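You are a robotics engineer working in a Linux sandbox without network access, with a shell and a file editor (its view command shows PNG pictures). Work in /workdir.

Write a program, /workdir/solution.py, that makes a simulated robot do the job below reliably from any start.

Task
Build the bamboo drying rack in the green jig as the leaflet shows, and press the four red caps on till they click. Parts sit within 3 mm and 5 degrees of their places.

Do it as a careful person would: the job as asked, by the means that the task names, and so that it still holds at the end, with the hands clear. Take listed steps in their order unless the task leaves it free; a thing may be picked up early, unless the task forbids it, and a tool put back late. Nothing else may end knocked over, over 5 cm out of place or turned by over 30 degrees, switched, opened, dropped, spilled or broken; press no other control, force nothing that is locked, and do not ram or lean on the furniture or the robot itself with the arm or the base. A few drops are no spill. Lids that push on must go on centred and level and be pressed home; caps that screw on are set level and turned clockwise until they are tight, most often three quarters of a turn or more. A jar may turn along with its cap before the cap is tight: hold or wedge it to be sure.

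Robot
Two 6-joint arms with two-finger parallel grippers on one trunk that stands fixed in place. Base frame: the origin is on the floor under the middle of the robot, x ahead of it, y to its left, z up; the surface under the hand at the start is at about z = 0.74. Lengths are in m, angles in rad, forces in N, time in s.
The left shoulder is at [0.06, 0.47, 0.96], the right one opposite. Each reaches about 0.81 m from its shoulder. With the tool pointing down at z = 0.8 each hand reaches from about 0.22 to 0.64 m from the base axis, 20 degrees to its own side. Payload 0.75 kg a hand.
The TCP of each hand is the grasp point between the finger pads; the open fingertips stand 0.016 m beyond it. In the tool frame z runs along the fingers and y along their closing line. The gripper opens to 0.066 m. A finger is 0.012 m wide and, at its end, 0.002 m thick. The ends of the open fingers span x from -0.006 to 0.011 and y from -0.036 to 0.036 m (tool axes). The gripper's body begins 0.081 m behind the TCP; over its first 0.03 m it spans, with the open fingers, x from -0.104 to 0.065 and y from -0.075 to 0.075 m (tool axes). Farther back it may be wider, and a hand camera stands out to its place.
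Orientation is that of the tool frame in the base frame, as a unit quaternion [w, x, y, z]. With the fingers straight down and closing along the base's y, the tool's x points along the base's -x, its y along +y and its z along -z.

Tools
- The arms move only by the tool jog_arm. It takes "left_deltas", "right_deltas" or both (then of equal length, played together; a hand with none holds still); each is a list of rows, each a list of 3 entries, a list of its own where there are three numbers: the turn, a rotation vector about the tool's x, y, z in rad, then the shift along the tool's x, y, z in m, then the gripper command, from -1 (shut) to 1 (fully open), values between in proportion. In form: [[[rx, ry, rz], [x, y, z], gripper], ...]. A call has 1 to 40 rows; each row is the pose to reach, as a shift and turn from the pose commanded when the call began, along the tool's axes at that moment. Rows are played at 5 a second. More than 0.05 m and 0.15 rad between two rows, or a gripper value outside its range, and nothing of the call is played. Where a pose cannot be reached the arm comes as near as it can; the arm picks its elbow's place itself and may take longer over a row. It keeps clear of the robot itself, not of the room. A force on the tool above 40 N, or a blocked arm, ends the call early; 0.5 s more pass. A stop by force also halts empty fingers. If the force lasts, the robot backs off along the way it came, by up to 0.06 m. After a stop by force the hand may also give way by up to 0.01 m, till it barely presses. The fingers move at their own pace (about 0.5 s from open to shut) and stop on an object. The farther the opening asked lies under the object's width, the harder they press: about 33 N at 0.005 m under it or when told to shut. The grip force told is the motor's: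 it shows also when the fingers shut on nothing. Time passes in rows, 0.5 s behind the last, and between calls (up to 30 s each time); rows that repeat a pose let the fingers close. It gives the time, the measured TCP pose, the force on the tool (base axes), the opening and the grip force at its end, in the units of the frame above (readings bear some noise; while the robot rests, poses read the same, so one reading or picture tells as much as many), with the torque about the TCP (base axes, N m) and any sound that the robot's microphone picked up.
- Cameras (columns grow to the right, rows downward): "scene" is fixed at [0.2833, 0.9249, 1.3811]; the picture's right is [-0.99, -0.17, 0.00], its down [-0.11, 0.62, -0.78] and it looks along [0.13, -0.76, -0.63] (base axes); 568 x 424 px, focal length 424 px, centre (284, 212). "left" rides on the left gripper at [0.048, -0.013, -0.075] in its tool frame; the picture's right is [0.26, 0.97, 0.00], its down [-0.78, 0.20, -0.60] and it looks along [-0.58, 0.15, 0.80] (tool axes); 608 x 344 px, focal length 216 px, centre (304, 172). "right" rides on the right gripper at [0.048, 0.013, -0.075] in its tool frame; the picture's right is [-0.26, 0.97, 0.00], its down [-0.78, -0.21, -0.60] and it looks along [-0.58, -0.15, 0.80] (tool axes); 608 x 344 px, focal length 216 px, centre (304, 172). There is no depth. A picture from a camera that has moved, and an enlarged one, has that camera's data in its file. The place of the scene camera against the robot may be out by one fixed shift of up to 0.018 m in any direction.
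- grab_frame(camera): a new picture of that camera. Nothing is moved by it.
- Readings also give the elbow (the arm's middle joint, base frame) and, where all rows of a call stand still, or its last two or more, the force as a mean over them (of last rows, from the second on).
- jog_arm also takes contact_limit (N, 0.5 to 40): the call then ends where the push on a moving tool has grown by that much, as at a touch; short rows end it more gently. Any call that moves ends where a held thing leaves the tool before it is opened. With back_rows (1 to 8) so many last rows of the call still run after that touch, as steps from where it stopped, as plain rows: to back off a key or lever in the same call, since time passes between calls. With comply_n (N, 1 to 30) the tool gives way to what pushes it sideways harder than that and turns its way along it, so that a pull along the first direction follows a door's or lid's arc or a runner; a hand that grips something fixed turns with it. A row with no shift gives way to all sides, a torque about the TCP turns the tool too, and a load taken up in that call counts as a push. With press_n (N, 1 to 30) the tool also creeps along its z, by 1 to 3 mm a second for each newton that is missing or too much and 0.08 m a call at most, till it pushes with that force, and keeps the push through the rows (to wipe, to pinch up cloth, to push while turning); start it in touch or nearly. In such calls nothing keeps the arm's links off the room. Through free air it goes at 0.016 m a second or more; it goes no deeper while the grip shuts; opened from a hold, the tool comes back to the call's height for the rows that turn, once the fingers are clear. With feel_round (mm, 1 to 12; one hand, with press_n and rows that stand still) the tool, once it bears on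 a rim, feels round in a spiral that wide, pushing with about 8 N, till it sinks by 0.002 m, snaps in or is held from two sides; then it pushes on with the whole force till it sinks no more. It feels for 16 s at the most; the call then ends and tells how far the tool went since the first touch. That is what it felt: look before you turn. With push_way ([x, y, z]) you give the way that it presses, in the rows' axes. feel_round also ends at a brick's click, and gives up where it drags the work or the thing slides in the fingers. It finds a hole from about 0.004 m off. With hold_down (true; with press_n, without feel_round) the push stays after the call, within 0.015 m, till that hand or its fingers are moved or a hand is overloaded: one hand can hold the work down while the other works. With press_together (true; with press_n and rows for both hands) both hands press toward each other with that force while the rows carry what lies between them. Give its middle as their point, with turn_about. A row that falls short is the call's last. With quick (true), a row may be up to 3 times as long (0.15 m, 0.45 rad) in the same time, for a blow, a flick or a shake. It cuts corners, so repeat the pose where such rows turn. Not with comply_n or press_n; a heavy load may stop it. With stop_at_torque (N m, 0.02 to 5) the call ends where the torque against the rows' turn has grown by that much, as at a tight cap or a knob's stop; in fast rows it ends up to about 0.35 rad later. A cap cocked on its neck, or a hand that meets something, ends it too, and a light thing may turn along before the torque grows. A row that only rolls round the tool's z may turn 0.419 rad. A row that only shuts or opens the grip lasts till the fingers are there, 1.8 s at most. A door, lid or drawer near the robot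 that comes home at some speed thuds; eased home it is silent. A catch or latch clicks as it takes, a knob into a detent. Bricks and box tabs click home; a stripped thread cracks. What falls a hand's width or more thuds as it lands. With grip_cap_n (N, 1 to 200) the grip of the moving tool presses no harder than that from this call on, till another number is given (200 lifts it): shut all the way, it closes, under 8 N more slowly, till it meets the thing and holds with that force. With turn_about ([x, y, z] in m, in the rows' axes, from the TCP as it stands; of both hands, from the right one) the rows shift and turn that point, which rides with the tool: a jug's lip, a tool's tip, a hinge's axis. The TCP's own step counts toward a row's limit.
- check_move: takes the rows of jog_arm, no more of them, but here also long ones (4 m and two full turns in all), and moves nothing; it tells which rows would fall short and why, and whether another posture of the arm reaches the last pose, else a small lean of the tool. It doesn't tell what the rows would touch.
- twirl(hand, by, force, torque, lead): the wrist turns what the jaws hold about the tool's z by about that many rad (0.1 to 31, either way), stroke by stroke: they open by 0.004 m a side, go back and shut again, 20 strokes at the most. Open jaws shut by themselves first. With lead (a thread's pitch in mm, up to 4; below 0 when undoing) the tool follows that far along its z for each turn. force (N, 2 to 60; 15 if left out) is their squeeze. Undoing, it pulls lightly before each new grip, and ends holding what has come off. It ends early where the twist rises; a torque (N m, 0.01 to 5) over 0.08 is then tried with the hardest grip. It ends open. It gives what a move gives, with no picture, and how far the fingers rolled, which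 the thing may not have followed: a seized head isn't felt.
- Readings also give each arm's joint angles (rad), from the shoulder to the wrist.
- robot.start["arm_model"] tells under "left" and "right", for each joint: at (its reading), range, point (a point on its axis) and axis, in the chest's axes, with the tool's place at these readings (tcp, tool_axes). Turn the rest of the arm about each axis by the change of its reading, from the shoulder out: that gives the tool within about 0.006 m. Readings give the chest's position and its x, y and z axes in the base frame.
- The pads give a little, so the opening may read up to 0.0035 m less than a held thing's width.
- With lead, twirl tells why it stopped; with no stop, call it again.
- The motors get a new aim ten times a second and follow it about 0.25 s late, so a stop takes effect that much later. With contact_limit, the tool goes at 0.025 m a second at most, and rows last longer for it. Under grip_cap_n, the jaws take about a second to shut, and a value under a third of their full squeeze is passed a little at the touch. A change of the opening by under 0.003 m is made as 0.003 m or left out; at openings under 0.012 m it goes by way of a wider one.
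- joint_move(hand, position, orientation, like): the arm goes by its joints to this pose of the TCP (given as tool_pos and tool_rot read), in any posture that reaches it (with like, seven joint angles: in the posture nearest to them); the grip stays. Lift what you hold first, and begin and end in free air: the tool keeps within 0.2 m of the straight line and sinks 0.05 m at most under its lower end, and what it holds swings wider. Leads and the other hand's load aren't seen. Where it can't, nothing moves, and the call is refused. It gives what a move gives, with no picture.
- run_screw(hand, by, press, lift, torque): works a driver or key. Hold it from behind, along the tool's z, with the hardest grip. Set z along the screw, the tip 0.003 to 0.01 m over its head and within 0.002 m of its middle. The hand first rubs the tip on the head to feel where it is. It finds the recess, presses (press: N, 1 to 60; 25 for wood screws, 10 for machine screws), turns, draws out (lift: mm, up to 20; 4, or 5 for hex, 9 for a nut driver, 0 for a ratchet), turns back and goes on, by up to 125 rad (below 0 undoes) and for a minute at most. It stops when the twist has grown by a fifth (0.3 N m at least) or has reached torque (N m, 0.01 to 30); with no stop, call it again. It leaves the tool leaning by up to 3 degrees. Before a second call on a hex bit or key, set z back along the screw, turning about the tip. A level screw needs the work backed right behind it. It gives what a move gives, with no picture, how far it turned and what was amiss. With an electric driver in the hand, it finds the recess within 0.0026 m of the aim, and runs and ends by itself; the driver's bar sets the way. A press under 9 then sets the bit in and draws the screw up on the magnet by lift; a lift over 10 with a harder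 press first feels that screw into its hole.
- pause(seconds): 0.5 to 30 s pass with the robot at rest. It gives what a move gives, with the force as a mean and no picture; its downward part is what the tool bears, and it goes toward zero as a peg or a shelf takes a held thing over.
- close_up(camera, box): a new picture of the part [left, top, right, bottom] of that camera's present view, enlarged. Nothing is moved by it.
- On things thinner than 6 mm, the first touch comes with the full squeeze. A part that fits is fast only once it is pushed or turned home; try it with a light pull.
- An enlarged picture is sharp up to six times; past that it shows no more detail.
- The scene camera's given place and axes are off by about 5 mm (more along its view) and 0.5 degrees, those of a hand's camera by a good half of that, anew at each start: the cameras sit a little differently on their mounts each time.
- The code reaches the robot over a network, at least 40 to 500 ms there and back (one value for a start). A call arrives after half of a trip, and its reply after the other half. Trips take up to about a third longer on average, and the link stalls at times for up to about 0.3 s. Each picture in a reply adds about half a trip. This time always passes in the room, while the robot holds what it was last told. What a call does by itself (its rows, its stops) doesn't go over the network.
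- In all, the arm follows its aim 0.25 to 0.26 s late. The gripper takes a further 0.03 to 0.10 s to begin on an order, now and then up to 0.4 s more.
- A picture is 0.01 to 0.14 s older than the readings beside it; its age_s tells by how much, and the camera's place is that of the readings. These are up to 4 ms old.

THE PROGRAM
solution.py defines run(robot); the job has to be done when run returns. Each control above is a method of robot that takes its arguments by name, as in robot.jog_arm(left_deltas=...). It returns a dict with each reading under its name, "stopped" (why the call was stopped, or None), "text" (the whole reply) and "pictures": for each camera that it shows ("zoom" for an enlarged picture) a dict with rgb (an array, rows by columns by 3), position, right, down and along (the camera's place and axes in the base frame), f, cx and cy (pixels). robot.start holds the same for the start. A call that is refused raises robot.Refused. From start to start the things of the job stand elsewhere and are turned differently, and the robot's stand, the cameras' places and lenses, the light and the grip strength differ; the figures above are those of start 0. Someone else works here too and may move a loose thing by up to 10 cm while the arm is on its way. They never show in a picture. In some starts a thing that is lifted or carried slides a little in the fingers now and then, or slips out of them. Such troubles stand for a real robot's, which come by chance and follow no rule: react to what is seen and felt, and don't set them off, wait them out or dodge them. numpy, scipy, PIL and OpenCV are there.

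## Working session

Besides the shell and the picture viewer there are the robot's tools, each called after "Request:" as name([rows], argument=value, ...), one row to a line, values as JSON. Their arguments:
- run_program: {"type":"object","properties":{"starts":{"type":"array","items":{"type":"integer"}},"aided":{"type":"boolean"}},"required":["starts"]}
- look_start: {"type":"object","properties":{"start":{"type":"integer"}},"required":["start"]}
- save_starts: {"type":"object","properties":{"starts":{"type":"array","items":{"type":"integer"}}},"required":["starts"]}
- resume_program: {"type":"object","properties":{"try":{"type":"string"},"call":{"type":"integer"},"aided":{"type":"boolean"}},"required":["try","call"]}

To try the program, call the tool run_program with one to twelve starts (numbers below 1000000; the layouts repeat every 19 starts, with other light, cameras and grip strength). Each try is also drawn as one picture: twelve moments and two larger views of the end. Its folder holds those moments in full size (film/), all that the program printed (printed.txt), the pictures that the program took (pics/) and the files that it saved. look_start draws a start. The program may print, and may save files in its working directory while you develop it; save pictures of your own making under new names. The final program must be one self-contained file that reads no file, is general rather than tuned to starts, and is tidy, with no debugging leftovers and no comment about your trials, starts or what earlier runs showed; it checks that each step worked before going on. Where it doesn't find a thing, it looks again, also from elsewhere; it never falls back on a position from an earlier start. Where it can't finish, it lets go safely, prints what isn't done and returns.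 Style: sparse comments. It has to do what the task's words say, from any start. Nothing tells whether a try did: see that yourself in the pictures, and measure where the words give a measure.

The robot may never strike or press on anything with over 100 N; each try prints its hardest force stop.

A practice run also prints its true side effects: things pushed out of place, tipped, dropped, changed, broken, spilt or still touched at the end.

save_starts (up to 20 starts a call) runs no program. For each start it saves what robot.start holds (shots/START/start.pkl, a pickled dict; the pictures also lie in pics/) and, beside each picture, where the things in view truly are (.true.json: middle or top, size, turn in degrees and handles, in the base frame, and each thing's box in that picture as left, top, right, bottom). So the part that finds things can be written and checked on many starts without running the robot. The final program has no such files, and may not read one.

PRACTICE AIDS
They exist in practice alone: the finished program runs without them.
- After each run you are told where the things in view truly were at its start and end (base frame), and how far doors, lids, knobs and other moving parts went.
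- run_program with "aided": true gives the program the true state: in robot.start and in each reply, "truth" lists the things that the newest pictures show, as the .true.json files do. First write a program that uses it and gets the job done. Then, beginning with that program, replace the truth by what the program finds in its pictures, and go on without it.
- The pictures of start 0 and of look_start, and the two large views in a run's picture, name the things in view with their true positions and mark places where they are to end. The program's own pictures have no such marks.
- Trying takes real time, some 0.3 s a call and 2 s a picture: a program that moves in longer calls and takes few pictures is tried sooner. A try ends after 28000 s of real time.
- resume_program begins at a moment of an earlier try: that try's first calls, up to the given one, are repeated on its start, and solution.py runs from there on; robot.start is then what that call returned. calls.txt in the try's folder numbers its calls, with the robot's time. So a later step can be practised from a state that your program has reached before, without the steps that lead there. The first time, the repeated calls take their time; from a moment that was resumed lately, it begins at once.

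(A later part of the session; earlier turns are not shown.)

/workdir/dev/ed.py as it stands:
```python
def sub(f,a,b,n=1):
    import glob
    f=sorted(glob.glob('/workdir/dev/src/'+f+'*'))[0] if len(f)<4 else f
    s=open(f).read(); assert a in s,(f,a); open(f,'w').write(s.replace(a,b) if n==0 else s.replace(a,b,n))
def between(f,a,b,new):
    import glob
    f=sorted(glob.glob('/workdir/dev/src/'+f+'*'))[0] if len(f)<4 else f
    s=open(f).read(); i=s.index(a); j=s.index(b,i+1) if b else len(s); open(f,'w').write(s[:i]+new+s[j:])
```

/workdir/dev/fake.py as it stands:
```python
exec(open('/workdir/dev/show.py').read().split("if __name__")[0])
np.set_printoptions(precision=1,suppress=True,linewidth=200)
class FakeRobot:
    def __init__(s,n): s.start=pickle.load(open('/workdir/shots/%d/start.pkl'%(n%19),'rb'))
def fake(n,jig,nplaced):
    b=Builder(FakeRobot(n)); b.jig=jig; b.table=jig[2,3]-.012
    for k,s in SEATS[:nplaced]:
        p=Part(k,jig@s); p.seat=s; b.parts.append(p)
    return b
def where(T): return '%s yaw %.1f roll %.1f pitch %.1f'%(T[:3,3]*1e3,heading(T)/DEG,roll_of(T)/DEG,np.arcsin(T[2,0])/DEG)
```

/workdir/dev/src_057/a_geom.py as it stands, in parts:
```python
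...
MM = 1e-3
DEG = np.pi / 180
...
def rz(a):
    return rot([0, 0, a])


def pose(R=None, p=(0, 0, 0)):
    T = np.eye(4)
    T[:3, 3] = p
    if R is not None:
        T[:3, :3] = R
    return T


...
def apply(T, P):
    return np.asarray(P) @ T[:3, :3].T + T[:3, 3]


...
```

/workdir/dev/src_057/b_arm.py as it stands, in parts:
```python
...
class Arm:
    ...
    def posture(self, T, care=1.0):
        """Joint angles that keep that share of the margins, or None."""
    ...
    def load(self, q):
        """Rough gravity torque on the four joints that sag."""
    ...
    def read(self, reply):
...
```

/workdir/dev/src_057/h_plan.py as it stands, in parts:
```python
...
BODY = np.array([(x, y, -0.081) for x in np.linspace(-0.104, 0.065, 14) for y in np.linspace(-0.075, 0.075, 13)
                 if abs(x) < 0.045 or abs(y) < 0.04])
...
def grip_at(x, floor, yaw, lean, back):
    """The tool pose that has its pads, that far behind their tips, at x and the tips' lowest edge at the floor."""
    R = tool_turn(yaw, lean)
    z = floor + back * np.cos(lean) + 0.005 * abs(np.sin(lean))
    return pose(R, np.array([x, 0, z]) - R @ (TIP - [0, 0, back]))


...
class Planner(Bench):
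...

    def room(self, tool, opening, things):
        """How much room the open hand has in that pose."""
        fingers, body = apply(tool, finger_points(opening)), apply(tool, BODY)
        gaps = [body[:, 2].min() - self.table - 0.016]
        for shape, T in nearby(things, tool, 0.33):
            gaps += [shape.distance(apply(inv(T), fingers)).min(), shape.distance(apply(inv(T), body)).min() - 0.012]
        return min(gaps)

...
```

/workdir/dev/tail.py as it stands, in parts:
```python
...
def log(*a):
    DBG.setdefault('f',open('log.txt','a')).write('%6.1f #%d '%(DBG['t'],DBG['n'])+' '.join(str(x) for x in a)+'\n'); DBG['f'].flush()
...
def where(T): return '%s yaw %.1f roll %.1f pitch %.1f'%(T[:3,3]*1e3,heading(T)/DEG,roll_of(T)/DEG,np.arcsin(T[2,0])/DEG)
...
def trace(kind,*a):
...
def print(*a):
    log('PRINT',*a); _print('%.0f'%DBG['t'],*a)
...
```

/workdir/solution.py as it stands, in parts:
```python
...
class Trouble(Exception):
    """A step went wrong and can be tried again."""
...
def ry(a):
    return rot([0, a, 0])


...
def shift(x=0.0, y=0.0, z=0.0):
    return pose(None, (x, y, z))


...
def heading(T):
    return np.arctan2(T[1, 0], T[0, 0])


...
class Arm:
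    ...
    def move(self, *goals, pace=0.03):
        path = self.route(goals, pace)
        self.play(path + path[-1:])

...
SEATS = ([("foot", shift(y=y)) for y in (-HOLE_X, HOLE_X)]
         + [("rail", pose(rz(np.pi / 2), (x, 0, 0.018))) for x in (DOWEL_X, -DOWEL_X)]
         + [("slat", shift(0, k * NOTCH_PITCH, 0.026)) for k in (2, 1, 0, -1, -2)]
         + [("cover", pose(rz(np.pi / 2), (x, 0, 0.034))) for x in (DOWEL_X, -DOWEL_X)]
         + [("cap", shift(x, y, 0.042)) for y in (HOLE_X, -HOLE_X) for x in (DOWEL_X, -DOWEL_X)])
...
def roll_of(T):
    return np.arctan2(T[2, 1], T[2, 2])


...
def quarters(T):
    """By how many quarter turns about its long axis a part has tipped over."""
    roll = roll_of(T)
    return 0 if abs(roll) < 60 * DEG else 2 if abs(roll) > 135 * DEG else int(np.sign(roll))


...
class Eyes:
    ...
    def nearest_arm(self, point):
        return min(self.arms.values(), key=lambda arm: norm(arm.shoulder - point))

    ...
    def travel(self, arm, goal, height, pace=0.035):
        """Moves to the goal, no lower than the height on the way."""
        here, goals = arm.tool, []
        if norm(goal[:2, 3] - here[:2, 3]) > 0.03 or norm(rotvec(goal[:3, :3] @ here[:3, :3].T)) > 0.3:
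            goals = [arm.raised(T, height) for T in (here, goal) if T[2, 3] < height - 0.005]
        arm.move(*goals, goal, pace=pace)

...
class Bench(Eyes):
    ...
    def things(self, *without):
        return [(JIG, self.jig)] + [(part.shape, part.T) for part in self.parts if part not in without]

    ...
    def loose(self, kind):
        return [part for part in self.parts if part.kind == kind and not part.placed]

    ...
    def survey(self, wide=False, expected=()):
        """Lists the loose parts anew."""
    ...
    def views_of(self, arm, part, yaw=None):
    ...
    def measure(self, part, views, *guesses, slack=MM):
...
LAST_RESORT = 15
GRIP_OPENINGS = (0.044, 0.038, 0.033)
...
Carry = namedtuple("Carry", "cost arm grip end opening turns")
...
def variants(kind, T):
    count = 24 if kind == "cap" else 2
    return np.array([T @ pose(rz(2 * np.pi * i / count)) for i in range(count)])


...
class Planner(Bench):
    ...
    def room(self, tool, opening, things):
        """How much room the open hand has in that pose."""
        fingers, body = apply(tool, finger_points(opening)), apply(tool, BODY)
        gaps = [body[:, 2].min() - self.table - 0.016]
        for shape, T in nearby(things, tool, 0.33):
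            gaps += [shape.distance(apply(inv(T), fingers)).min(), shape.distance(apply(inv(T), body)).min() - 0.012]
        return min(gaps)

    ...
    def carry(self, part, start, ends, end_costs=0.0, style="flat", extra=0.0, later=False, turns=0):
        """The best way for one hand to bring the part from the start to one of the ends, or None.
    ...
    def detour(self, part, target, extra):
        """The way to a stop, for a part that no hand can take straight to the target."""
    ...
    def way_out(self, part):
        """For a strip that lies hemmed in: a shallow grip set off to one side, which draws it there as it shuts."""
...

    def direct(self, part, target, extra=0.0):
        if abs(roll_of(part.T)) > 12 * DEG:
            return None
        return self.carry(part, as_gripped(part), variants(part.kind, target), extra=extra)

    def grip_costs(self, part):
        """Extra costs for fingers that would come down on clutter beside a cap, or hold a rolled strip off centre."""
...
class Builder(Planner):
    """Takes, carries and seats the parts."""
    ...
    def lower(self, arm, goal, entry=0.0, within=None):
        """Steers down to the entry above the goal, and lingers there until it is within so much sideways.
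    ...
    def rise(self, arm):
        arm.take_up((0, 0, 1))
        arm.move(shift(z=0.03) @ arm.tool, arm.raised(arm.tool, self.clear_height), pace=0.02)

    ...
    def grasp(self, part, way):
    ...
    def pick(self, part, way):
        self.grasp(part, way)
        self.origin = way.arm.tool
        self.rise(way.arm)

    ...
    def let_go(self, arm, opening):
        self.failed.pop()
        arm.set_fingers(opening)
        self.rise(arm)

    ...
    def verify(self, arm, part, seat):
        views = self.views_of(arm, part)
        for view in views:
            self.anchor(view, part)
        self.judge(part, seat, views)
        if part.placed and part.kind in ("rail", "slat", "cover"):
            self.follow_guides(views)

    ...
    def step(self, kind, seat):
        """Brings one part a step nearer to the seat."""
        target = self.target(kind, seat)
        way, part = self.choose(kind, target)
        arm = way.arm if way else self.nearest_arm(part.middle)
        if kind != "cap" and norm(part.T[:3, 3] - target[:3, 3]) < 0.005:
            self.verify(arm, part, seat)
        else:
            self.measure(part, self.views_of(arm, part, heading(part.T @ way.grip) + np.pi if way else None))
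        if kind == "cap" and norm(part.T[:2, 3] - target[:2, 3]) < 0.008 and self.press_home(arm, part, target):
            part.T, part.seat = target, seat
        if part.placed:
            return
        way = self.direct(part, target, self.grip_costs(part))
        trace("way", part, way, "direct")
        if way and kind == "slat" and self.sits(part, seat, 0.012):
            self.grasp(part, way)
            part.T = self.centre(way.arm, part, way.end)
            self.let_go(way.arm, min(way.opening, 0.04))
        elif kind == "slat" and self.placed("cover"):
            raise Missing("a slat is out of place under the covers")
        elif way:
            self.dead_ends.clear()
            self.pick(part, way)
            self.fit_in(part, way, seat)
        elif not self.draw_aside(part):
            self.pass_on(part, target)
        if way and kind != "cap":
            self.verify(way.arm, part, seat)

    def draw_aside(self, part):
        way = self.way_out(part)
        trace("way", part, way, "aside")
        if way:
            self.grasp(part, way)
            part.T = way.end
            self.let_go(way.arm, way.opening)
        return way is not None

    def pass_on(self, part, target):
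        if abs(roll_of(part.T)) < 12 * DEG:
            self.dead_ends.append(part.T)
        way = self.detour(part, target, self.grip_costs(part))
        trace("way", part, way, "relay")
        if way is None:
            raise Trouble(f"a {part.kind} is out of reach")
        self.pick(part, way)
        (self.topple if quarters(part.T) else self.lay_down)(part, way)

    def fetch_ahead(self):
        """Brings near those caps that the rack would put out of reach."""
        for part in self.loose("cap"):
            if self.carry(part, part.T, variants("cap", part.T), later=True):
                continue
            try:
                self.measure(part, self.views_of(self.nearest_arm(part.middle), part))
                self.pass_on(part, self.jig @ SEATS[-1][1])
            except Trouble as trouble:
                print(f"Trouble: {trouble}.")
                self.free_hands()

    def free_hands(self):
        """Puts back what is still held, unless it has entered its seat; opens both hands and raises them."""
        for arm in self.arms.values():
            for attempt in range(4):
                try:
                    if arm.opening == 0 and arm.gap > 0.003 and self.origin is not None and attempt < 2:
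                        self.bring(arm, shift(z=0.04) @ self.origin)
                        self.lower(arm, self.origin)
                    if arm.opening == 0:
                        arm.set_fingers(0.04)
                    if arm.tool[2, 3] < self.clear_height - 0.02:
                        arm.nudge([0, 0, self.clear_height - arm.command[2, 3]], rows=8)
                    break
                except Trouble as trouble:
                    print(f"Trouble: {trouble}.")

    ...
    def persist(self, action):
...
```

```bash
cd /workdir && grep -n "LAST_RESORT\|self.care\|way_out\|draw_aside" dev/src/*.py && cat dev/ed.py && cat > dev/t_far2.py <<'E'
exec(open('/workdir/dev/fake.py').read())
b=fake(15,pose(None,(.41,.315,.751)),0); arm=b.arms['left']
def ok(r,g,care):
    T=pose(rz(-.5),arm.shoulder*[1,1,0]+[r*np.cos(.5),-r*np.sin(.5),b.table])@g
    return arm.posture(T,care) is not None
for floor,lean,back in ((5,40,6),(5,45,6),(5,50,6),(8,45,5),(9,50,5),(9,54,4),(10,54,2.5),(10,57,2),(11,59,2),(12,57,1)):
    g=grip_at(0,floor*MM,0,lean*DEG,back*MM); R=np.arange(.6,.77,.001)
    print(floor,lean,back,*['care %g: %s'%(c,(1e3*R[[ok(r,g,c) for r in R]][[0,-1]]).round() if any(ok(r,g,c) for r in R) else None) for c in (1,.2,0,-.3)],'body %.0f'%(1e3*apply(g,BODY)[:,2].min()))
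E
python dev/t_far2.py
```

```text
dev/src/h_plan.py:7:LAST_RESORT = 15
dev/src/h_plan.py:39:        found += [(grip_at(0, 0.009, yaw, lean * DEG, 0.005), LAST_RESORT) for yaw in round_about for lean in (50, 55)]
dev/src/h_plan.py:88:        self.care = 1.0
dev/src/h_plan.py:111:        return all(arm.posture(shift(z=z) @ tool, self.care) is not None for z in (0, self.clear_height - tool[2, 3]))
dev/src/h_plan.py:120:        costs = np.where(above & (costs * self.care < LAST_RESORT), costs, np.inf)
dev/src/h_plan.py:230:        for self.care, twice in ((1.0, True), (0.2, False), (0.2, True)):
dev/src/h_plan.py:232:        self.care = 1.0
dev/src/h_plan.py:235:    def way_out(self, part):
dev/src/i_build.py:489:        elif not self.draw_aside(part):
dev/src/i_build.py:494:    def draw_aside(self, part):
dev/src/i_build.py:495:        way = self.way_out(part)
def sub(f,a,b,n=1):
    import glob
    f=sorted(glob.glob('/workdir/dev/src/'+f+'*'))[0] if len(f)<4 else f
    s=open(f).read(); assert a in s,(f,a); open(f,'w').write(s.replace(a,b) if n==0 else s.replace(a,b,n))
def between(f,a,b,new):
    import glob
    f=sorted(glob.glob('/workdir/dev/src/'+f+'*'))[0] if len(f)<4 else f
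    s=open(f).read(); i=s.index(a); j=s.index(b,i+1) if b else len(s); open(f,'w').write(s[:i]+new+s[j:])
5 40 6 care 1: [645. 715.] care 0.2: [609. 719.] care 0: [600. 720.] care -0.3: [600. 721.] body 43
5 45 6 care 1: [688. 724.] care 0.2: [657. 728.] care 0: [648. 729.] care -0.3: [635. 731.] body 33
5 50 6 care 1: [724. 731.] care 0.2: [699. 735.] care 0: [692. 736.] care -0.3: [680. 738.] body 24
8 45 5 care 1: [687. 726.] care 0.2: [656. 730.] care 0: [648. 731.] care -0.3: [634. 732.] body 36
9 50 5 care 1: [724. 733.] care 0.2: [698. 738.] care 0: [691. 739.] care -0.3: [679. 740.] body 28
9 54 4 care 1: None care 0.2: [728. 743.] care 0: [722. 744.] care -0.3: [712. 745.] body 20
10 54 2.5 care 1: None care 0.2: [729. 744.] care 0: [723. 745.] care -0.3: [713. 747.] body 21
10 57 2 care 1: None care 0.2: None care 0: [743. 748.] care -0.3: [734. 750.] body 15
11 59 2 care 1: None care 0.2: None care 0: None care -0.3: [746. 751.] body 12
12 57 1 care 1: None care 0.2: [748. 749.] care 0: [743. 750.] care -0.3: [734. 752.] body 17
```

```bash
cd /workdir && python - <<'E'
exec(open('dev/ed.py').read())
sub('h_','LAST_RESORT = 15\n','')
sub('h_','''        found += [(grip_at(0, 0.009, yaw, lean * DEG, 0.005), LAST_RESORT) for yaw in round_about for lean in (50, 55)]
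''','')
sub('h_','costs = np.where(above & (costs * self.care < LAST_RESORT), costs, np.inf)','costs = np.where(above, costs, np.inf)')
sub('h_','''    def direct(self, part''','''    def way_in(self, part):
        """For a cap at the very edge of reach: a flat grip by the fingertips, to draw it nearer with the hand rising."""
        if part.kind != "cap" or quarters(part.T) or self.carry(part, part.T, part.T[None]):
            return None
        arms = sorted(self.arms.values(), key=lambda arm: norm(arm.shoulder - part.middle))
        for arm, back, lean, opening in product(arms, (0.005, 0.003, 0.0015), np.arange(44, 60, 2) * DEG, GRIP_OPENINGS):
            x, y, _ = part.middle - arm.shoulder
            T, grip = pose(rz(np.arctan2(y, x)), part.T[:3, 3]), grip_at(0, 0.009, 0, lean, back)
            end = T @ pose(ry(10 * DEG), (-0.04, 0, 0.002))
            if all(arm.posture(S @ grip, 0) is not None and self.room(S @ grip, opening, self.things(part)) > -0.006
                   for S in (T, end)):
                part.T = T
                return Carry(0, arm, grip, end, opening, 0)
        return None

    def direct(self, part''')
between('i_','        elif not self.draw_aside(part):','    def free_hands','''        else:
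            self.pass_on(part, target)
        if way and kind != "cap":
            self.verify(way.arm, part, seat)

    def draw(self, part, way):
        self.grasp(part, way)
        if part.kind == "cap":
            way.arm.move(way.end @ way.grip, pace=0.005)
        part.T = pose(rz(heading(way.end)), np.r_[way.end[:2, 3], part.T[2, 3]])
        self.let_go(way.arm, way.opening)

    def pass_on(self, part, target):
        way = self.way_out(part) or self.way_in(part)
        trace("way", part, way, "aside")
        if way:
            return self.draw(part, way)
        if abs(roll_of(part.T)) < 12 * DEG:
            self.dead_ends.append(part.T)
        way = self.detour(part, target, self.grip_costs(part))
        trace("way", part, way, "relay")
        if way is None:
            raise Trouble(f"a {part.kind} is out of reach")
        self.pick(part, way)
        (self.topple if quarters(part.T) else self.lay_down)(part, way)

    def fetch_ahead(self):
        """Brings near those caps that the rack would put out of reach."""
        for part in self.loose("cap") * 3:
            if self.carry(part, part.T, variants("cap", part.T), later=True):
                continue
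            try:
                self.measure(part, self.views_of(self.nearest_arm(part.middle), part))
                self.pass_on(part, self.jig @ SEATS[-1][1])
            except Trouble as trouble:
                print(f"Trouble: {trouble}.")
                self.free_hands()

''')
E
cat > dev/test_far.py <<'E'

# dev test: push the farthest cap out to a radius, then draw it in
def far_test(b):
    for a in (b.find_jig,b.calibrate,b.survey): b.persist(a)
    part=max(b.loose('cap'),key=lambda p:norm((p.middle-b.nearest_arm(p.middle).shoulder)[:2])); arm=b.nearest_arm(part.middle)
    rad=lambda:norm((part.middle-arm.shoulder)[:2])
    for R in RADII:
        b.measure(part,b.views_of(arm,part)); print('radius %.3f'%rad())
        if rad()<R-.003:
            x,y,_=part.middle-arm.shoulder; F=pose(rz(np.arctan2(y,x)),np.r_[arm.shoulder[:2],part.T[2,3]])
            def at(r):
                for lean in np.arange(20,60,1):
                    T=F@shift(r)@grip_at(0,.005,0,lean*DEG,0)
                    if arm.posture(T,.1) is not None: return T
                return T
            r0=rad()-.02; arm.opening=0; b.travel(arm,shift(z=.04)@at(r0),b.clear_height); b.lower(arm,at(r0))
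            arm.move(*[shift(z=.002)@at(r) for r in np.linspace(r0,R-.0115,6)[1:]],pace=.004); arm.move(at(R-.03),pace=.005); b.rise(arm)
            part.T=F@shift(R); 
            try: b.measure(part,b.views_of(arm,part),F@shift(R-.006),F@shift(R+.006))
            except Trouble: b.survey(); part=max(b.loose('cap'),key=lambda p:norm((p.middle-arm.shoulder)[:2])*(b.nearest_arm(p.middle) is arm)); b.measure(part,b.views_of(arm,part))
            print('pushed to %.4f'%rad())
        for k in range(3):
            if b.carry(part,part.T,part.T[None]): break
            try: b.pass_on(part,b.jig@SEATS[-1][1])
            except Trouble as t: print('Trouble',t); b.free_hands()
            b.measure(part,b.views_of(arm,part)); print('drawn to %.4f roll %.0f'%(rad(),roll_of(part.T)/DEG))
RADII=(.738,.745,.749)
Builder.build=far_test
E
cat dev/src/*.py dev/tail.py dev/test_far.py > solution.py; python dev/t_plan.py 0 15 5 18
```

```text
15 fo:l35dl ca:l25 ca:l50 ca:r45 [2s]
5 fo:r30 fo:ldl sl:r30l sl:r30l sl:r25l sl:r35 ca:l35 ca:r25 ca:r35 [10s]
18 fetch(0.65,0.09)l40 >(0.600,0.123) fo:r35dl fo:l30dl sl:l25 sl:rl30 sl:rl30 sl:rl30 sl:rl30 ca:l25 ca:r40l ca:r40 [5s]
```

Request:
run_program(starts=[2010,2029])

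```text
start 2010: the program ran to its end; ended at 347 s after 231 calls; force stops 0; side effects: none; picture: runs/059_start2010/film.png
truly, at the start (base frame, m): dowelled foot middle [0.603, 0.366, 0.767], turned 162.0 degrees; notched rail middle [0.441, 0.52, 0.748], turned 6.0 degrees; green cover strip middle [0.436, 0.641, 0.756], turned -3.0 degrees; dowelled foot middle [0.607, 0.035, 0.767], turned -5.0 degrees; notched rail middle [0.458, 0.588, 0.748], turned 1.0 degrees; green cover strip middle [0.44, 0.727, 0.75], turned 0.0 degrees; bamboo slat middle [0.398, 0.113, 0.756], turned -5.0 degrees; bamboo slat middle [0.415, 0.051, 0.756], turned 0.0 degrees; bamboo slat middle [0.413, 0.003, 0.756], turned 2.0 degrees; bamboo slat middle [0.408, -0.065, 0.756], turned 2.0 degrees; bamboo slat middle [0.379, -0.125, 0.756], turned -6.0 degrees; dowel cap middle [0.557, 0.132, 0.749], turned 35.0 degrees; dowel cap middle [0.513, -0.167, 0.749], turned 14.0 degrees; dowel cap middle [0.707, 0.145, 0.749], turned 84.0 degrees; dowel cap middle [0.546, 0.054, 0.749], turned -53.0 degrees; rack leaflet middle [0.772, 0.408, 0.873], turned -89.0 degrees
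truly, at the end (base frame, m): dowelled foot middle [0.603, 0.366, 0.767], turned 162.0 degrees; notched rail middle [0.441, 0.52, 0.748], turned 6.0 degrees; green cover strip middle [0.436, 0.641, 0.756], turned -3.0 degrees; dowelled foot middle [0.607, 0.035, 0.767], turned -5.0 degrees; notched rail middle [0.458, 0.588, 0.748], turned 1.0 degrees; green cover strip middle [0.44, 0.727, 0.75], turned 0.0 degrees; bamboo slat middle [0.398, 0.113, 0.756], turned -5.0 degrees; bamboo slat middle [0.415, 0.051, 0.756], turned 0.0 degrees; bamboo slat middle [0.413, 0.003, 0.756], turned 2.0 degrees; bamboo slat middle [0.408, -0.065, 0.756], turned 2.0 degrees; bamboo slat middle [0.379, -0.125, 0.756], turned -6.0 degrees; dowel cap middle [0.557, 0.132, 0.749], turned 35.0 degrees; dowel cap middle [0.513, -0.167, 0.749], turned 14.0 degrees; dowel cap middle [0.721, 0.138, 0.749], turned 91.0 degrees; dowel cap middle [0.546, 0.054, 0.749], turned -53.0 degrees; noodle cracker box right front ear middle [0.324, -0.466, 0.741], turned to -0.0 degrees (shut 90.0, open 0.0)
truly, parts that move: noodle cracker box right front ear turns from 90 (shut) to 0 (open) degrees: -0 at the start, -0 to -0 on the way, -0 at the end
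152 radius 0.737
183 drawn to 0.7029 roll 0
189 radius 0.703
218 pushed to 0.7458
227 Trouble a cap is out of reach
234 drawn to 0.7459 roll 0
244 Trouble a cap is out of reach
251 drawn to 0.7458 roll 0
260 Trouble a cap is out of reach
268 drawn to 0.7461 roll 0
274 radius 0.746
295 pushed to 0.7515
304 Trouble a cap is out of reach
311 drawn to 0.7513 roll 0
320 Trouble a cap is out of reach
328 drawn to 0.7516 roll 0
337 Trouble a cap is out of reach
344 drawn to 0.7513 roll -0
347 Not in place: foot, foot, rail, rail, slat, slat, slat, slat, slat, cover, cover, cap, cap, cap, cap.
cpu 55

start 2029: the program ran to its end; ended at 373 s after 206 calls; force stops 0; side effects: none; picture: runs/059_start2029/film.png
truly, at the start (base frame, m): dowelled foot middle [0.603, 0.366, 0.767], turned 162.0 degrees; notched rail middle [0.441, 0.52, 0.748], turned 6.0 degrees; green cover strip middle [0.436, 0.641, 0.756], turned -3.0 degrees; dowelled foot middle [0.607, 0.035, 0.767], turned -5.0 degrees; notched rail middle [0.458, 0.588, 0.748], turned 1.0 degrees; green cover strip middle [0.44, 0.727, 0.75], turned 0.0 degrees; bamboo slat middle [0.398, 0.113, 0.756], turned -5.0 degrees; bamboo slat middle [0.415, 0.051, 0.756], turned 0.0 degrees; bamboo slat middle [0.413, 0.003, 0.756], turned 2.0 degrees; bamboo slat middle [0.408, -0.065, 0.756], turned 2.0 degrees; bamboo slat middle [0.379, -0.125, 0.756], turned -6.0 degrees; dowel cap middle [0.557, 0.132, 0.749], turned 35.0 degrees; dowel cap middle [0.513, -0.167, 0.749], turned 14.0 degrees; dowel cap middle [0.707, 0.145, 0.749], turned 84.0 degrees; dowel cap middle [0.546, 0.054, 0.749], turned -53.0 degrees; red cracker pack middle [0.36, -0.225, 0.75], turned -2.0 degrees
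truly, at the end (base frame, m): dowelled foot middle [0.603, 0.366, 0.767], turned 162.0 degrees; notched rail middle [0.441, 0.52, 0.748], turned 6.0 degrees; green cover strip middle [0.436, 0.641, 0.756], turned -3.0 degrees; dowelled foot middle [0.607, 0.035, 0.767], turned -5.0 degrees; notched rail middle [0.458, 0.588, 0.748], turned 1.0 degrees; green cover strip middle [0.44, 0.727, 0.75], turned 0.0 degrees; bamboo slat middle [0.398, 0.113, 0.756], turned -5.0 degrees; bamboo slat middle [0.415, 0.051, 0.756], turned 0.0 degrees; bamboo slat middle [0.413, 0.003, 0.756], turned 2.0 degrees; bamboo slat middle [0.408, -0.065, 0.756], turned 2.0 degrees; bamboo slat middle [0.379, -0.125, 0.756], turned -6.0 degrees; dowel cap middle [0.557, 0.132, 0.749], turned 35.0 degrees; dowel cap middle [0.513, -0.167, 0.749], turned 14.0 degrees; dowel cap middle [0.717, 0.141, 0.749], turned 91.0 degrees; dowel cap middle [0.546, 0.054, 0.749], turned -53.0 degrees; noodle cracker box right front ear middle [0.324, -0.466, 0.741], turned to -0.0 degrees (shut 90.0, open 0.0)
truly, parts that move: noodle cracker box right front ear turns from 90 (shut) to 0 (open) degrees: -0 at the start, -0 to -0 on the way, -0 at the end
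172 radius 0.738
205 drawn to 0.7024 roll 0
211 radius 0.703
241 pushed to 0.7484
254 Trouble a cap is out of reach
262 drawn to 0.7485 roll 0
275 Trouble a cap is out of reach
282 drawn to 0.7484 roll 0
295 Trouble a cap is out of reach
302 drawn to 0.7483 roll 0
308 radius 0.749
321 Trouble a cap is out of reach
328 drawn to 0.7482 roll 0
340 Trouble a cap is out of reach
348 drawn to 0.7485 roll 0
361 Trouble a cap is out of reach
368 drawn to 0.7485 roll 0
373 Not in place: foot, foot, rail, rail, slat, slat, slat, slat, slat, cover, cover, cap, cap, cap, cap.
cpu 54
```

```bash
cd /workdir && grep -h "adjust\|tips" runs/059_start2010/log.txt runs/059_start2029/log.txt | cut -c1-170; grep -E "WAY|lower|picked|pregrasp" runs/059_start2029/log.txt | head -20 | cut -c1-170; cat > dev/t_far3.py <<'E'
exec(open('/workdir/dev/fake.py').read())
b=fake(15,pose(None,(.41,.315,.7507)),0); arm=b.arms['left']; arm.cal[:6]=np.array(eval(sys.argv[1]))*DEG
for back in (.003,.0015):
  for lean in range(50,62,2):
    g=grip_at(0,.009,0,lean*DEG,back); s='%.1f %d '%(back*1e3,lean)
    for r in (.74,.746,.75):
      T=pose(rz(-.5),arm.shoulder*[1,1,0]+[r*np.cos(.5),-r*np.sin(.5),.7375]); end=T@pose(ry(10*DEG),(-.04,0,.002))
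      for S in (T,end):
        q=arm.posture(S@g,-3); s+=' | '+('None' if q is None else '%.3f %.2f %.2f'%tuple((q-arm.cal[:6])[[1,3,4]]))
    print(s,'%.0f'%(1e3*b.room(T@g,.044,[])))
E
python dev/t_far3.py "[-0.1,-0.2,0.2,3.7,-3.4,2.3]"
```

```text
  84.7 #52 adjust 24 cost 98 [417.6 306.8 750.8] yaw -1.0 roll 0.0 pitch 0.0 [-0.2 -0.2  0.1  3.7 -3.4  2.2] [-1.4 -0.   0.2  0.1  2.9  2.3]
  84.7 #52 adjust 24 cost 85 [417.6 307.  750.8] yaw -0.9 roll 0.0 pitch 0.0 [-0.2 -0.2  0.1  3.7 -3.4  2.2] [-1.4  0.1  0.1  0.   2.9  2.3]
  84.7 #52 tips [ 0.6 -1.1 -0.9] 335 0.11
  84.7 #52 tips [ 0.8  3.5 -1.5] 334 0.14
 100.9 #52 adjust 24 cost 104 [418.6 305.4 749. ] yaw -1.4 roll 0.0 pitch 0.0 [ 0.2 -0.1  0.1  3.7 -3.5  2. ] [-1.6  0.4  0.1  0.1  2.8  2.1]
 100.9 #52 adjust 24 cost 100 [418.7 305.7 749.2] yaw -1.3 roll 0.0 pitch 0.0 [ 0.2 -0.1  0.1  3.7 -3.5  2. ] [-1.6  0.4  0.1  0.1  2.8  2. ]
 100.9 #52 tips [ 0.9 -0.9  0.9] 314 0.10
 100.9 #52 tips [-0.8  1.9  0.1] 339 0.07
 172.4 #83 WAY aside cap [713.2 126.8 735.9] yaw -27.7 roll 0.0 pitch 0.0 left cost 0.0 lean 50 at [-6.5  0.  25.4] open 0.044 -> [677.8 145.4 737.9] yaw -27.7 roll 0.0 p
 176.2 #85 pregrasp fit 78 [0.3 0.3 0.2] mm [ 0.1 -0.  -0. ] deg share 1.00 shown 0.00 colour 0.96
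 176.2 #85   lower [  1.3  -1.1 -36.7] [-0.4, -0.87, -0.1] lag -2.1 free 2.4 F [-10.2   5.9   3.2]
 177.9 #86   lower [ -0.7  -0.7 -31.1] [-0.02, 0.13, -0.24] lag 0.3 free 2.4 F [-6.5  3.2  3.4]
 179.0 #87   lower [ -0.4  -0.5 -25.3] [-0.13, 0.29, 0.07] lag 0.4 free 2.4 F [-8.3  2.9  2.7]
 180.2 #88   lower [ -0.5   0.3 -18.6] [0.15, -0.11, -0.04] lag -0.2 free 2.7 F [-5.3  3.   3.3]
 181.3 #89   lower [ -0.1  -0.4 -12.3] [0.03, -0.19, -0.14] lag -0.3 free 3.3 F [-8.5  5.3  3.3]
 182.3 #90   lower [ -0.4  -0.3 -10.6] [0.11, 0.1, -0.17] lag 2.4 free 3.3 F [-3.8  3.   3.3]
 183.4 #91   lower [ 0.8 -0.3 -4.3] [-0.03, -0.17, -0.12] lag -0.3 free 3.3 F [-8.1  5.1  4.5]
 184.5 #92   lower [ 0.8  0.8 -1.9] [-0.02, -0.2, -0.09] lag -0.9 free 4.0 F [-12.2   6.2   4.9]
 185.6 #93   lower [ 0.5  2.2 -0.6] [0.03, -0.15, -0.03] lag 0.3 free 4.7 F [-12.    6.2   4.4]
 186.8 #94   lower [ 0.1  2.4 -1.1] [0.2, 0.12, 0.01] lag 1.6 free 4.7 F [-1.6  0.8  0.9]
 187.9 #95   lower [ 0.3  2.6 -0.8] [0.15, 0.08, 0.1] lag 2.8 free 4.7 F [-6.7  2.6  4.2]
 189.0 #96   lower [-0.3  2.8 -1.5] [0.36, 0.37, 0.13] lag 4.5 free 4.7 F [ 1.2 -1.9  3.2]
 190.2 #97   lower [0.4 2.9 0.2] [0.11, 0.53, 0.47] lag 4.2 free 4.7 F [-6.1  2.7  3.8]
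 190.2 #98 pregrasp fit 79 [0.3 0.1 0.7] mm [ 0.2 -0.1 -0. ] deg share 1.00 shown 0.00 colour 0.96
 192.5 #99 picked cap gap 17.3
 215.0 #112   lower [ -2.8   2.1 -44.4] [0.08, 0.13, 0.16] lag 4.4 free 2.6 F [ 1.6 -2.3  2.8]
 216.1 #113   lower [ -0.6   0.6 -37.3] [0.07, 0.04, 0.02] lag 3.3 free 2.6 F [ 2.9 -2.3  1.7]
 217.2 #114   lower [ -0.3   0.5 -33.7] [0.1, 0.13, -0.02] lag 5.7 free 2.6 F [ 1.6 -1.5  2.7]
3.0 50  | 1.224 -0.06 0.36 | 1.107 -0.06 0.51 | 1.262 -0.06 0.40 | 1.136 -0.06 0.54 | 1.290 -0.06 0.43 | 1.157 -0.06 0.56 10
3.0 52  | 1.212 -0.06 0.29 | 1.091 -0.06 0.44 | 1.245 -0.06 0.33 | 1.118 -0.06 0.47 | 1.271 -0.06 0.36 | 1.138 -0.06 0.49 7
3.0 54  | 1.203 -0.06 0.23 | 1.079 -0.06 0.37 | 1.234 -0.06 0.26 | 1.104 -0.06 0.40 | 1.257 -0.06 0.29 | 1.122 -0.06 0.42 3
3.0 56  | 1.197 -0.06 0.16 | 1.069 -0.06 0.31 | 1.226 -0.06 0.20 | 1.093 -0.06 0.33 | 1.247 -0.06 0.22 | 1.110 -0.06 0.35 -1
3.0 58  | 1.193 -0.06 0.10 | 1.062 -0.06 0.24 | 1.221 -0.06 0.13 | 1.084 -0.06 0.27 | 1.241 -0.06 0.15 | 1.100 -0.06 0.29 -5
3.0 60  | 1.193 -0.07 0.04 | 1.057 -0.06 0.18 | 1.219 -0.06 0.07 | 1.078 -0.06 0.21 | 1.238 -0.06 0.09 | 1.093 -0.06 0.22 -9
1.5 50  | 1.218 -0.06 0.35 | 1.101 -0.06 0.50 | 1.254 -0.06 0.39 | 1.130 -0.06 0.53 | 1.282 -0.06 0.42 | 1.151 -0.06 0.56 10
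1.5 52  | 1.206 -0.06 0.29 | 1.086 -0.06 0.44 | 1.238 -0.06 0.32 | 1.113 -0.06 0.46 | 1.263 -0.06 0.35 | 1.131 -0.06 0.48 7
1.5 54  | 1.197 -0.06 0.22 | 1.074 -0.06 0.37 | 1.227 -0.06 0.25 | 1.099 -0.06 0.40 | 1.250 -0.06 0.28 | 1.116 -0.06 0.41 3
1.5 56  | 1.191 -0.06 0.16 | 1.064 -0.06 0.30 | 1.220 -0.06 0.19 | 1.088 -0.06 0.33 | 1.240 -0.06 0.21 | 1.104 -0.06 0.35 -1
1.5 58  | 1.188 -0.06 0.09 | 1.057 -0.06 0.24 | 1.215 -0.06 0.12 | 1.079 -0.06 0.26 | 1.234 -0.06 0.15 | 1.095 -0.06 0.28 -5
1.5 60  | 1.187 -0.07 0.03 | 1.052 -0.06 0.18 | 1.213 -0.04 0.06 | 1.073 -0.06 0.20 | 1.231 -0.06 0.08 | 1.088 -0.06 0.22 -9
```

```bash
cd /workdir && python - <<'E'
import glob,re,pickle,numpy as np
K={'foot':'dowelled foot','rail':'notched rail','cover':'green cover strip','slat':'bamboo slat','cap':'dowel cap'}
n=0;rows=[]
for f in sorted(glob.glob('runs/0[3-5]*/log.txt')):
    ev=[(int(m[1]),m[2]) for l in open(f) if (m:=re.search(r'#(\d+) PRINT Trouble: a (\w+) (has been moved|is not where)',l))]
    try: T=pickle.load(open(f[:-7]+'dbg.pkl','rb'))['truths']
    except Exception: continue
    if not T: continue
    n+=1
    for c,k in ev:
        def seen(a,b): return [np.array(t[1]) for i in T if a<=i<=b for t in T[i] if t[0]==K[k]]
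        B,A=seen(c-45,c-2),seen(c,c+40)
        if not A or not B: continue
        d=lambda p,S:min(np.linalg.norm(p-q) for q in S)
        new=max(A,key=lambda p:d(p,B)); old=max(B[-8:],key=lambda p:d(p,A))
        r=lambda p:min(np.hypot(p[0]-.06,p[1]-s) for s in(.47,-.47))
        if d(new,B)>.015 and d(old,A)>.015: rows.append('%s %s %.0f r %.2f>%.3f'%(f[5:-8].replace('_start',':'),k,1e3*np.linalg.norm(new-old),r(old),r(new)))
print(n,len(rows)); print(' | '.join(rows))
E
```

```text
94 23
036:35 rail 64 r 0.32>0.378 | 041:25 rail 31 r 0.33>0.297 | 042:25 cap 56 r 0.68>0.669 | 042:60 rail 49 r 0.44>0.483 | 043:65 rail 30 r 0.41>0.439 | 044:76 rail 99 r 0.54>0.552 | 044:86 rail 64 r 0.37>0.424 | 044:89 cap 76 r 0.63>0.701 | 045:98 cover 30 r 0.35>0.379 | 048:129 cap 74 r 0.60>0.670 | 052:1020 rail 30 r 0.35>0.322 | 052:1115 cap 51 r 0.61>0.573 | 052:1116 cap 89 r 0.51>0.458 | 052:117 cover 42 r 0.35>0.311 | 053:1072 rail 42 r 0.41>0.372 | 053:1074 cap 63 r 0.66>0.635 | 053:137 cap 52 r 0.71>0.680 | 053:151 rail 71 r 0.42>0.490 | 054:2004 slat 67 r 0.43>0.398 | 058:2012 rail 52 r 0.41>0.457 | 058:2015 rail 56 r 0.45>0.498 | 058:2016 cap 93 r 0.57>0.663 | 058:2018 cap 75 r 0.71>0.745
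```

```bash
cd /workdir && python - <<'E'
exec(open('dev/ed.py').read())
sub('h_','''    def room(self, tool, opening, things):
        """How much room the open hand has in that pose."""''','''    def room(self, tool, opening, things, floor=0.016):
        """How much room the open hand has in that pose; its body is to stay that far above the table."""''')
sub('h_','self.table - 0.016]','self.table - floor]')
between('h_','    def way_in(self, part):','    def direct(','''    def way_in(self, part):
        """For a cap at the very edge of reach: a flat grip by the fingertips, by which to draw it nearer."""
        if part.kind != "cap" or quarters(part.T) or self.carry(part, part.T, part.T[None]):
            return None
        arm, things = self.nearest_arm(part.middle), self.things(part)
        x, y, _ = part.middle - arm.shoulder
        part.T = pose(rz(np.arctan2(y, x)), part.T[:3, 3])
        end = part.T @ pose(ry(8 * DEG), (-0.04, 0, 0.002))
        for back, lean in product(np.arange(5, -7, -1.5) * MM, np.arange(44, 59, 2) * DEG):
            grip = grip_at(0, 0.009 + min(back, 0) * -np.cos(lean), 0, lean, back)
            if all(arm.posture(T @ grip, 0) is not None and self.room(T @ grip, 0.033, things, 0.008) > 0
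                   for T in (part.T, end)):
                return Carry(0, arm, grip, end, 0.033, 0)
        return None

''')
E
grep -n "def grip_at" -A6 dev/src/h_plan.py
```

```text
22:def grip_at(x, floor, yaw, lean, back):
23-    """The tool pose that has its pads, that far behind their tips, at x and the tips' lowest edge at the floor."""
24-    R = tool_turn(yaw, lean)
25-    z = floor + back * np.cos(lean) + 0.005 * abs(np.sin(lean))
26-    return pose(R, np.array([x, 0, z]) - R @ (TIP - [0, 0, back]))
27-
28-
```

```bash
cd /workdir && python - <<'E'
exec(open('dev/ed.py').read())
sub('h_','grip_at(0, 0.009 + min(back, 0) * -np.cos(lean), 0, lean, back)','grip_at(0, 0.009, 0, lean, back)')
E
sed -i 's/^RADII=.*/RADII=(.738,.746,.750,.753)/' dev/test_far.py; cat dev/src/*.py dev/tail.py dev/test_far.py > solution.py
```

```text
(no output)
```

Request:
run_program(starts=[2010,2048,2018], aided=true)

```text
start 2010: the program ran to its end; ended at 178 s after 104 calls; force stops 0; side effects: none; picture: runs/060_start2010/film.png
truly, at the start (base frame, m): dowelled foot middle [0.603, 0.366, 0.767], turned 162.0 degrees; notched rail middle [0.441, 0.52, 0.748], turned 6.0 degrees; green cover strip middle [0.436, 0.641, 0.756], turned -3.0 degrees; dowelled foot middle [0.607, 0.035, 0.767], turned -5.0 degrees; notched rail middle [0.458, 0.588, 0.748], turned 1.0 degrees; green cover strip middle [0.44, 0.727, 0.75], turned 0.0 degrees; bamboo slat middle [0.398, 0.113, 0.756], turned -5.0 degrees; bamboo slat middle [0.415, 0.051, 0.756], turned 0.0 degrees; bamboo slat middle [0.413, 0.003, 0.756], turned 2.0 degrees; bamboo slat middle [0.408, -0.065, 0.756], turned 2.0 degrees; bamboo slat middle [0.379, -0.125, 0.756],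 turned -6.0 degrees; dowel cap middle [0.557, 0.132, 0.749], turned 35.0 degrees; dowel cap middle [0.513, -0.167, 0.749], turned 14.0 degrees; dowel cap middle [0.707, 0.145, 0.749], turned 84.0 degrees; dowel cap middle [0.546, 0.054, 0.749], turned -53.0 degrees; rack leaflet middle [0.772, 0.408, 0.873], turned -89.0 degrees
truly, at the end (base frame, m): dowelled foot middle [0.603, 0.366, 0.767], turned 162.0 degrees; notched rail middle [0.441, 0.52, 0.748], turned 6.0 degrees; green cover strip middle [0.436, 0.641, 0.756], turned -3.0 degrees; dowelled foot middle [0.607, 0.035, 0.767], turned -5.0 degrees; notched rail middle [0.458, 0.588, 0.748], turned 1.0 degrees; green cover strip middle [0.44, 0.727, 0.75], turned 0.0 degrees; bamboo slat middle [0.398, 0.113, 0.756], turned -5.0 degrees; bamboo slat middle [0.415, 0.051, 0.756], turned 0.0 degrees; bamboo slat middle [0.413, 0.003, 0.756], turned 2.0 degrees; bamboo slat middle [0.408, -0.065, 0.756], turned 2.0 degrees; bamboo slat middle [0.379, -0.125, 0.756], turned -6.0 degrees; dowel cap middle [0.557, 0.132, 0.749], turned 35.0 degrees; dowel cap middle [0.513, -0.167, 0.749], turned 14.0 degrees; dowel cap middle [0.75, 0.11, 0.749], turned 84.0 degrees; dowel cap middle [0.546, 0.054, 0.749], turned -53.0 degrees; noodle cracker box right front ear middle [0.324, -0.466, 0.741], turned to -0.0 degrees (shut 90.0, open 0.0)
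truly, parts that move: noodle cracker box right front ear turns from 90 (shut) to 0 (open) degrees: -0 at the start, -0 to -0 on the way, -0 at the end
155 radius 0.736
167 Trouble a cap has been moved
173 Stopped: a cap is not where it was expected.
178 Not in place: foot, foot, rail, rail, slat, slat, slat, slat, slat, cover, cover, cap, cap, cap, cap.
cpu 40

start 2048: the program ran to its end; ended at 455 s after 257 calls; force stops 0; side effects: none; picture: runs/060_start2048/film.png
truly, at the start (base frame, m): dowelled foot middle [0.603, 0.366, 0.767], turned 162.0 degrees; notched rail middle [0.441, 0.52, 0.748], turned 6.0 degrees; green cover strip middle [0.436, 0.641, 0.756], turned -3.0 degrees; dowelled foot middle [0.607, 0.035, 0.767], turned -5.0 degrees; notched rail middle [0.458, 0.588, 0.748], turned 1.0 degrees; green cover strip middle [0.44, 0.727, 0.75], turned 0.0 degrees; bamboo slat middle [0.398, 0.113, 0.756], turned -5.0 degrees; bamboo slat middle [0.415, 0.051, 0.756], turned 0.0 degrees; bamboo slat middle [0.413, 0.003, 0.756], turned 2.0 degrees; bamboo slat middle [0.408, -0.065, 0.756], turned 2.0 degrees; bamboo slat middle [0.379, -0.125, 0.756], turned -6.0 degrees; dowel cap middle [0.557, 0.132, 0.749], turned 35.0 degrees; dowel cap middle [0.513, -0.167, 0.749], turned 14.0 degrees; dowel cap middle [0.707, 0.145, 0.749], turned 84.0 degrees; dowel cap middle [0.546, 0.054, 0.749], turned -53.0 degrees; red cracker pack middle [0.36, -0.225, 0.75], turned -2.0 degrees
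truly, at the end (base frame, m): dowelled foot middle [0.603, 0.366, 0.767], turned 162.0 degrees; notched rail middle [0.441, 0.52, 0.748], turned 6.0 degrees; green cover strip middle [0.436, 0.641, 0.756], turned -3.0 degrees; dowelled foot middle [0.607, 0.035, 0.767], turned -5.0 degrees; notched rail middle [0.458, 0.588, 0.748], turned 1.0 degrees; green cover strip middle [0.44, 0.727, 0.75], turned 0.0 degrees; bamboo slat middle [0.398, 0.113, 0.756], turned -5.0 degrees; bamboo slat middle [0.415, 0.051, 0.756], turned 0.0 degrees; bamboo slat middle [0.413, 0.003, 0.756], turned 2.0 degrees; bamboo slat middle [0.408, -0.065, 0.756], turned 2.0 degrees; bamboo slat middle [0.379, -0.125, 0.756], turned -6.0 degrees; dowel cap middle [0.557, 0.132, 0.749], turned 35.0 degrees; dowel cap middle [0.513, -0.167, 0.749], turned 14.0 degrees; dowel cap middle [0.722, 0.134, 0.749], turned 94.0 degrees; dowel cap middle [0.546, 0.054, 0.749], turned -53.0 degrees; noodle cracker box right front ear middle [0.324, -0.466, 0.741], turned to -0.0 degrees (shut 90.0, open 0.0)
truly, parts that move: noodle cracker box right front ear turns from 90 (shut) to 0 (open) degrees: -0 at the start, -0 to -0 on the way, -0 at the end
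170 radius 0.737
199 drawn to 0.7036 roll 0
207 radius 0.704
236 pushed to 0.7481
248 Trouble a cap is out of reach
256 drawn to 0.7487 roll 0
268 Trouble a cap is out of reach
276 drawn to 0.7485 roll 0
288 Trouble a cap is out of reach
296 drawn to 0.7487 roll 0
301 radius 0.749
313 Trouble a cap is out of reach
321 drawn to 0.7486 roll 0
333 Trouble a cap is out of reach
341 drawn to 0.7486 roll 0
353 Trouble a cap is out of reach
361 drawn to 0.7486 roll 0
366 radius 0.749
392 pushed to 0.7545
404 Trouble a cap is out of reach
412 drawn to 0.7549 roll 0
424 Trouble a cap is out of reach
432 drawn to 0.7550 roll 0
444 Trouble a cap is out of reach
451 drawn to 0.7547 roll 0
455 Not in place: foot, foot, rail, rail, slat, slat, slat, slat, slat, cover, cover, cap, cap, cap, cap.
cpu 63

start 2018: the program ran to its end; ended at 578 s after 303 calls; force stops 0; side effects: none; picture: runs/060_start2018/film.png
truly, at the start (base frame, m): dowelled foot middle [0.622, 0.372, 0.767], turned -3.0 degrees; notched rail middle [0.477, 0.518, 0.748], turned 7.0 degrees; green cover strip middle [0.469, 0.644, 0.756], turned 0.0 degrees; dowelled foot middle [0.602, 0.133, 0.767], turned 6.0 degrees; notched rail middle [0.447, 0.585, 0.748], turned -1.0 degrees; green cover strip middle [0.435, 0.693, 0.756], turned 0.0 degrees; bamboo slat middle [0.397, 0.1, 0.756], turned -1.0 degrees; bamboo slat middle [0.38, 0.057, 0.756], turned 0.0 degrees; bamboo slat middle [0.421, 0.005, 0.756], turned -5.0 degrees; bamboo slat middle [0.387, -0.063, 0.756], turned -2.0 degrees; bamboo slat middle [0.397, -0.124, 0.756], turned 2.0 degrees; dowel cap middle [0.533, 0.082, 0.749], turned -139.0 degrees; dowel cap middle [0.583, -0.139, 0.749], turned -25.0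 degrees; dowel cap middle [0.561, 0.295, 0.749], turned -66.0 degrees; dowel cap middle [0.602, -0.017, 0.749], turned 176.0 degrees; red cracker pack middle [0.36, -0.225, 0.75], turned -2.0 degrees
truly, at the end (base frame, m): dowelled foot middle [0.622, 0.372, 0.767], turned -3.0 degrees; notched rail middle [0.477, 0.518, 0.748], turned 7.0 degrees; green cover strip middle [0.469, 0.644, 0.756], turned 0.0 degrees; dowelled foot middle [0.602, 0.133, 0.767], turned 6.0 degrees; notched rail middle [0.447, 0.585, 0.748], turned -1.0 degrees; green cover strip middle [0.435, 0.693, 0.756], turned 0.0 degrees; bamboo slat middle [0.397, 0.1, 0.756], turned -1.0 degrees; bamboo slat middle [0.38, 0.057, 0.756], turned 0.0 degrees; bamboo slat middle [0.421, 0.005, 0.756], turned -5.0 degrees; bamboo slat middle [0.397, -0.124, 0.756], turned 2.0 degrees; dowel cap middle [0.533, 0.082, 0.749], turned -139.0 degrees; dowel cap middle [0.583, -0.139, 0.749], turned -25.0 degrees; dowel cap middle [0.561, 0.295, 0.749], turned -66.0 degrees; dowel cap middle [0.641, 0.016, 0.749], turned 175.0 degrees; noodle cracker box right front ear middle [0.324, -0.466, 0.741], turned to -0.0 degrees (shut 90.0, open 0.0); noodle cracker box right side middle [0.324, -0.578, 0.741], turned to 0.0 degrees (shut 90.0, open 0.0)
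truly, parts that move: noodle cracker box right front ear turns from 90 (shut) to 0 (open) degrees: -0 at the start, -0 to -0 on the way, -0 at the end; noodle cracker box right side turns from 90 (shut) to 0 (open) degrees: 0 at the start, 0 to 0 on the way, 0 at the end
155 radius 0.704
179 pushed to 0.7432
194 Trouble a cap is out of reach
209 drawn to 0.7429 roll -0
224 Trouble a cap is out of reach
239 drawn to 0.7428 roll -0
254 Trouble a cap is out of reach
270 drawn to 0.7431 roll -0
274 radius 0.743
288 Trouble a cap is out of reach
304 drawn to 0.7432 roll -0
319 Trouble a cap is out of reach
334 drawn to 0.7432 roll -0
349 Trouble a cap is out of reach
363 drawn to 0.7429 roll -0
368 radius 0.744
391 pushed to 0.7542
406 Trouble a cap is out of reach
420 drawn to 0.7540 roll -0
435 Trouble a cap is out of reach
450 drawn to 0.7540 roll -0
464 Trouble a cap is out of reach
479 drawn to 0.7540 roll -0
484 radius 0.754
498 Trouble a cap is out of reach
514 drawn to 0.7540 roll -0
529 Trouble a cap is out of reach
543 drawn to 0.7539 roll -0
558 Trouble a cap is out of reach
573 drawn to 0.7543 roll -0
578 Not in place: foot, foot, rail, rail, slat, slat, slat, slat, slat, cover, cover, cap, cap, cap, cap.
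cpu 109
```

```bash
cd /workdir && sed -i 's/^    part=max(b.loose/    b.fill(2)\n&/' dev/test_far.py && sed -i 's/^RADII=.*/RADII=(.744,.748,.751)/; s/^        for k in range(3):/        for k in range(2):/' dev/test_far.py && cat dev/src/*.py dev/tail.py dev/test_far.py > solution.py && python -m py_compile solution.py
```

```text
(no output)
```

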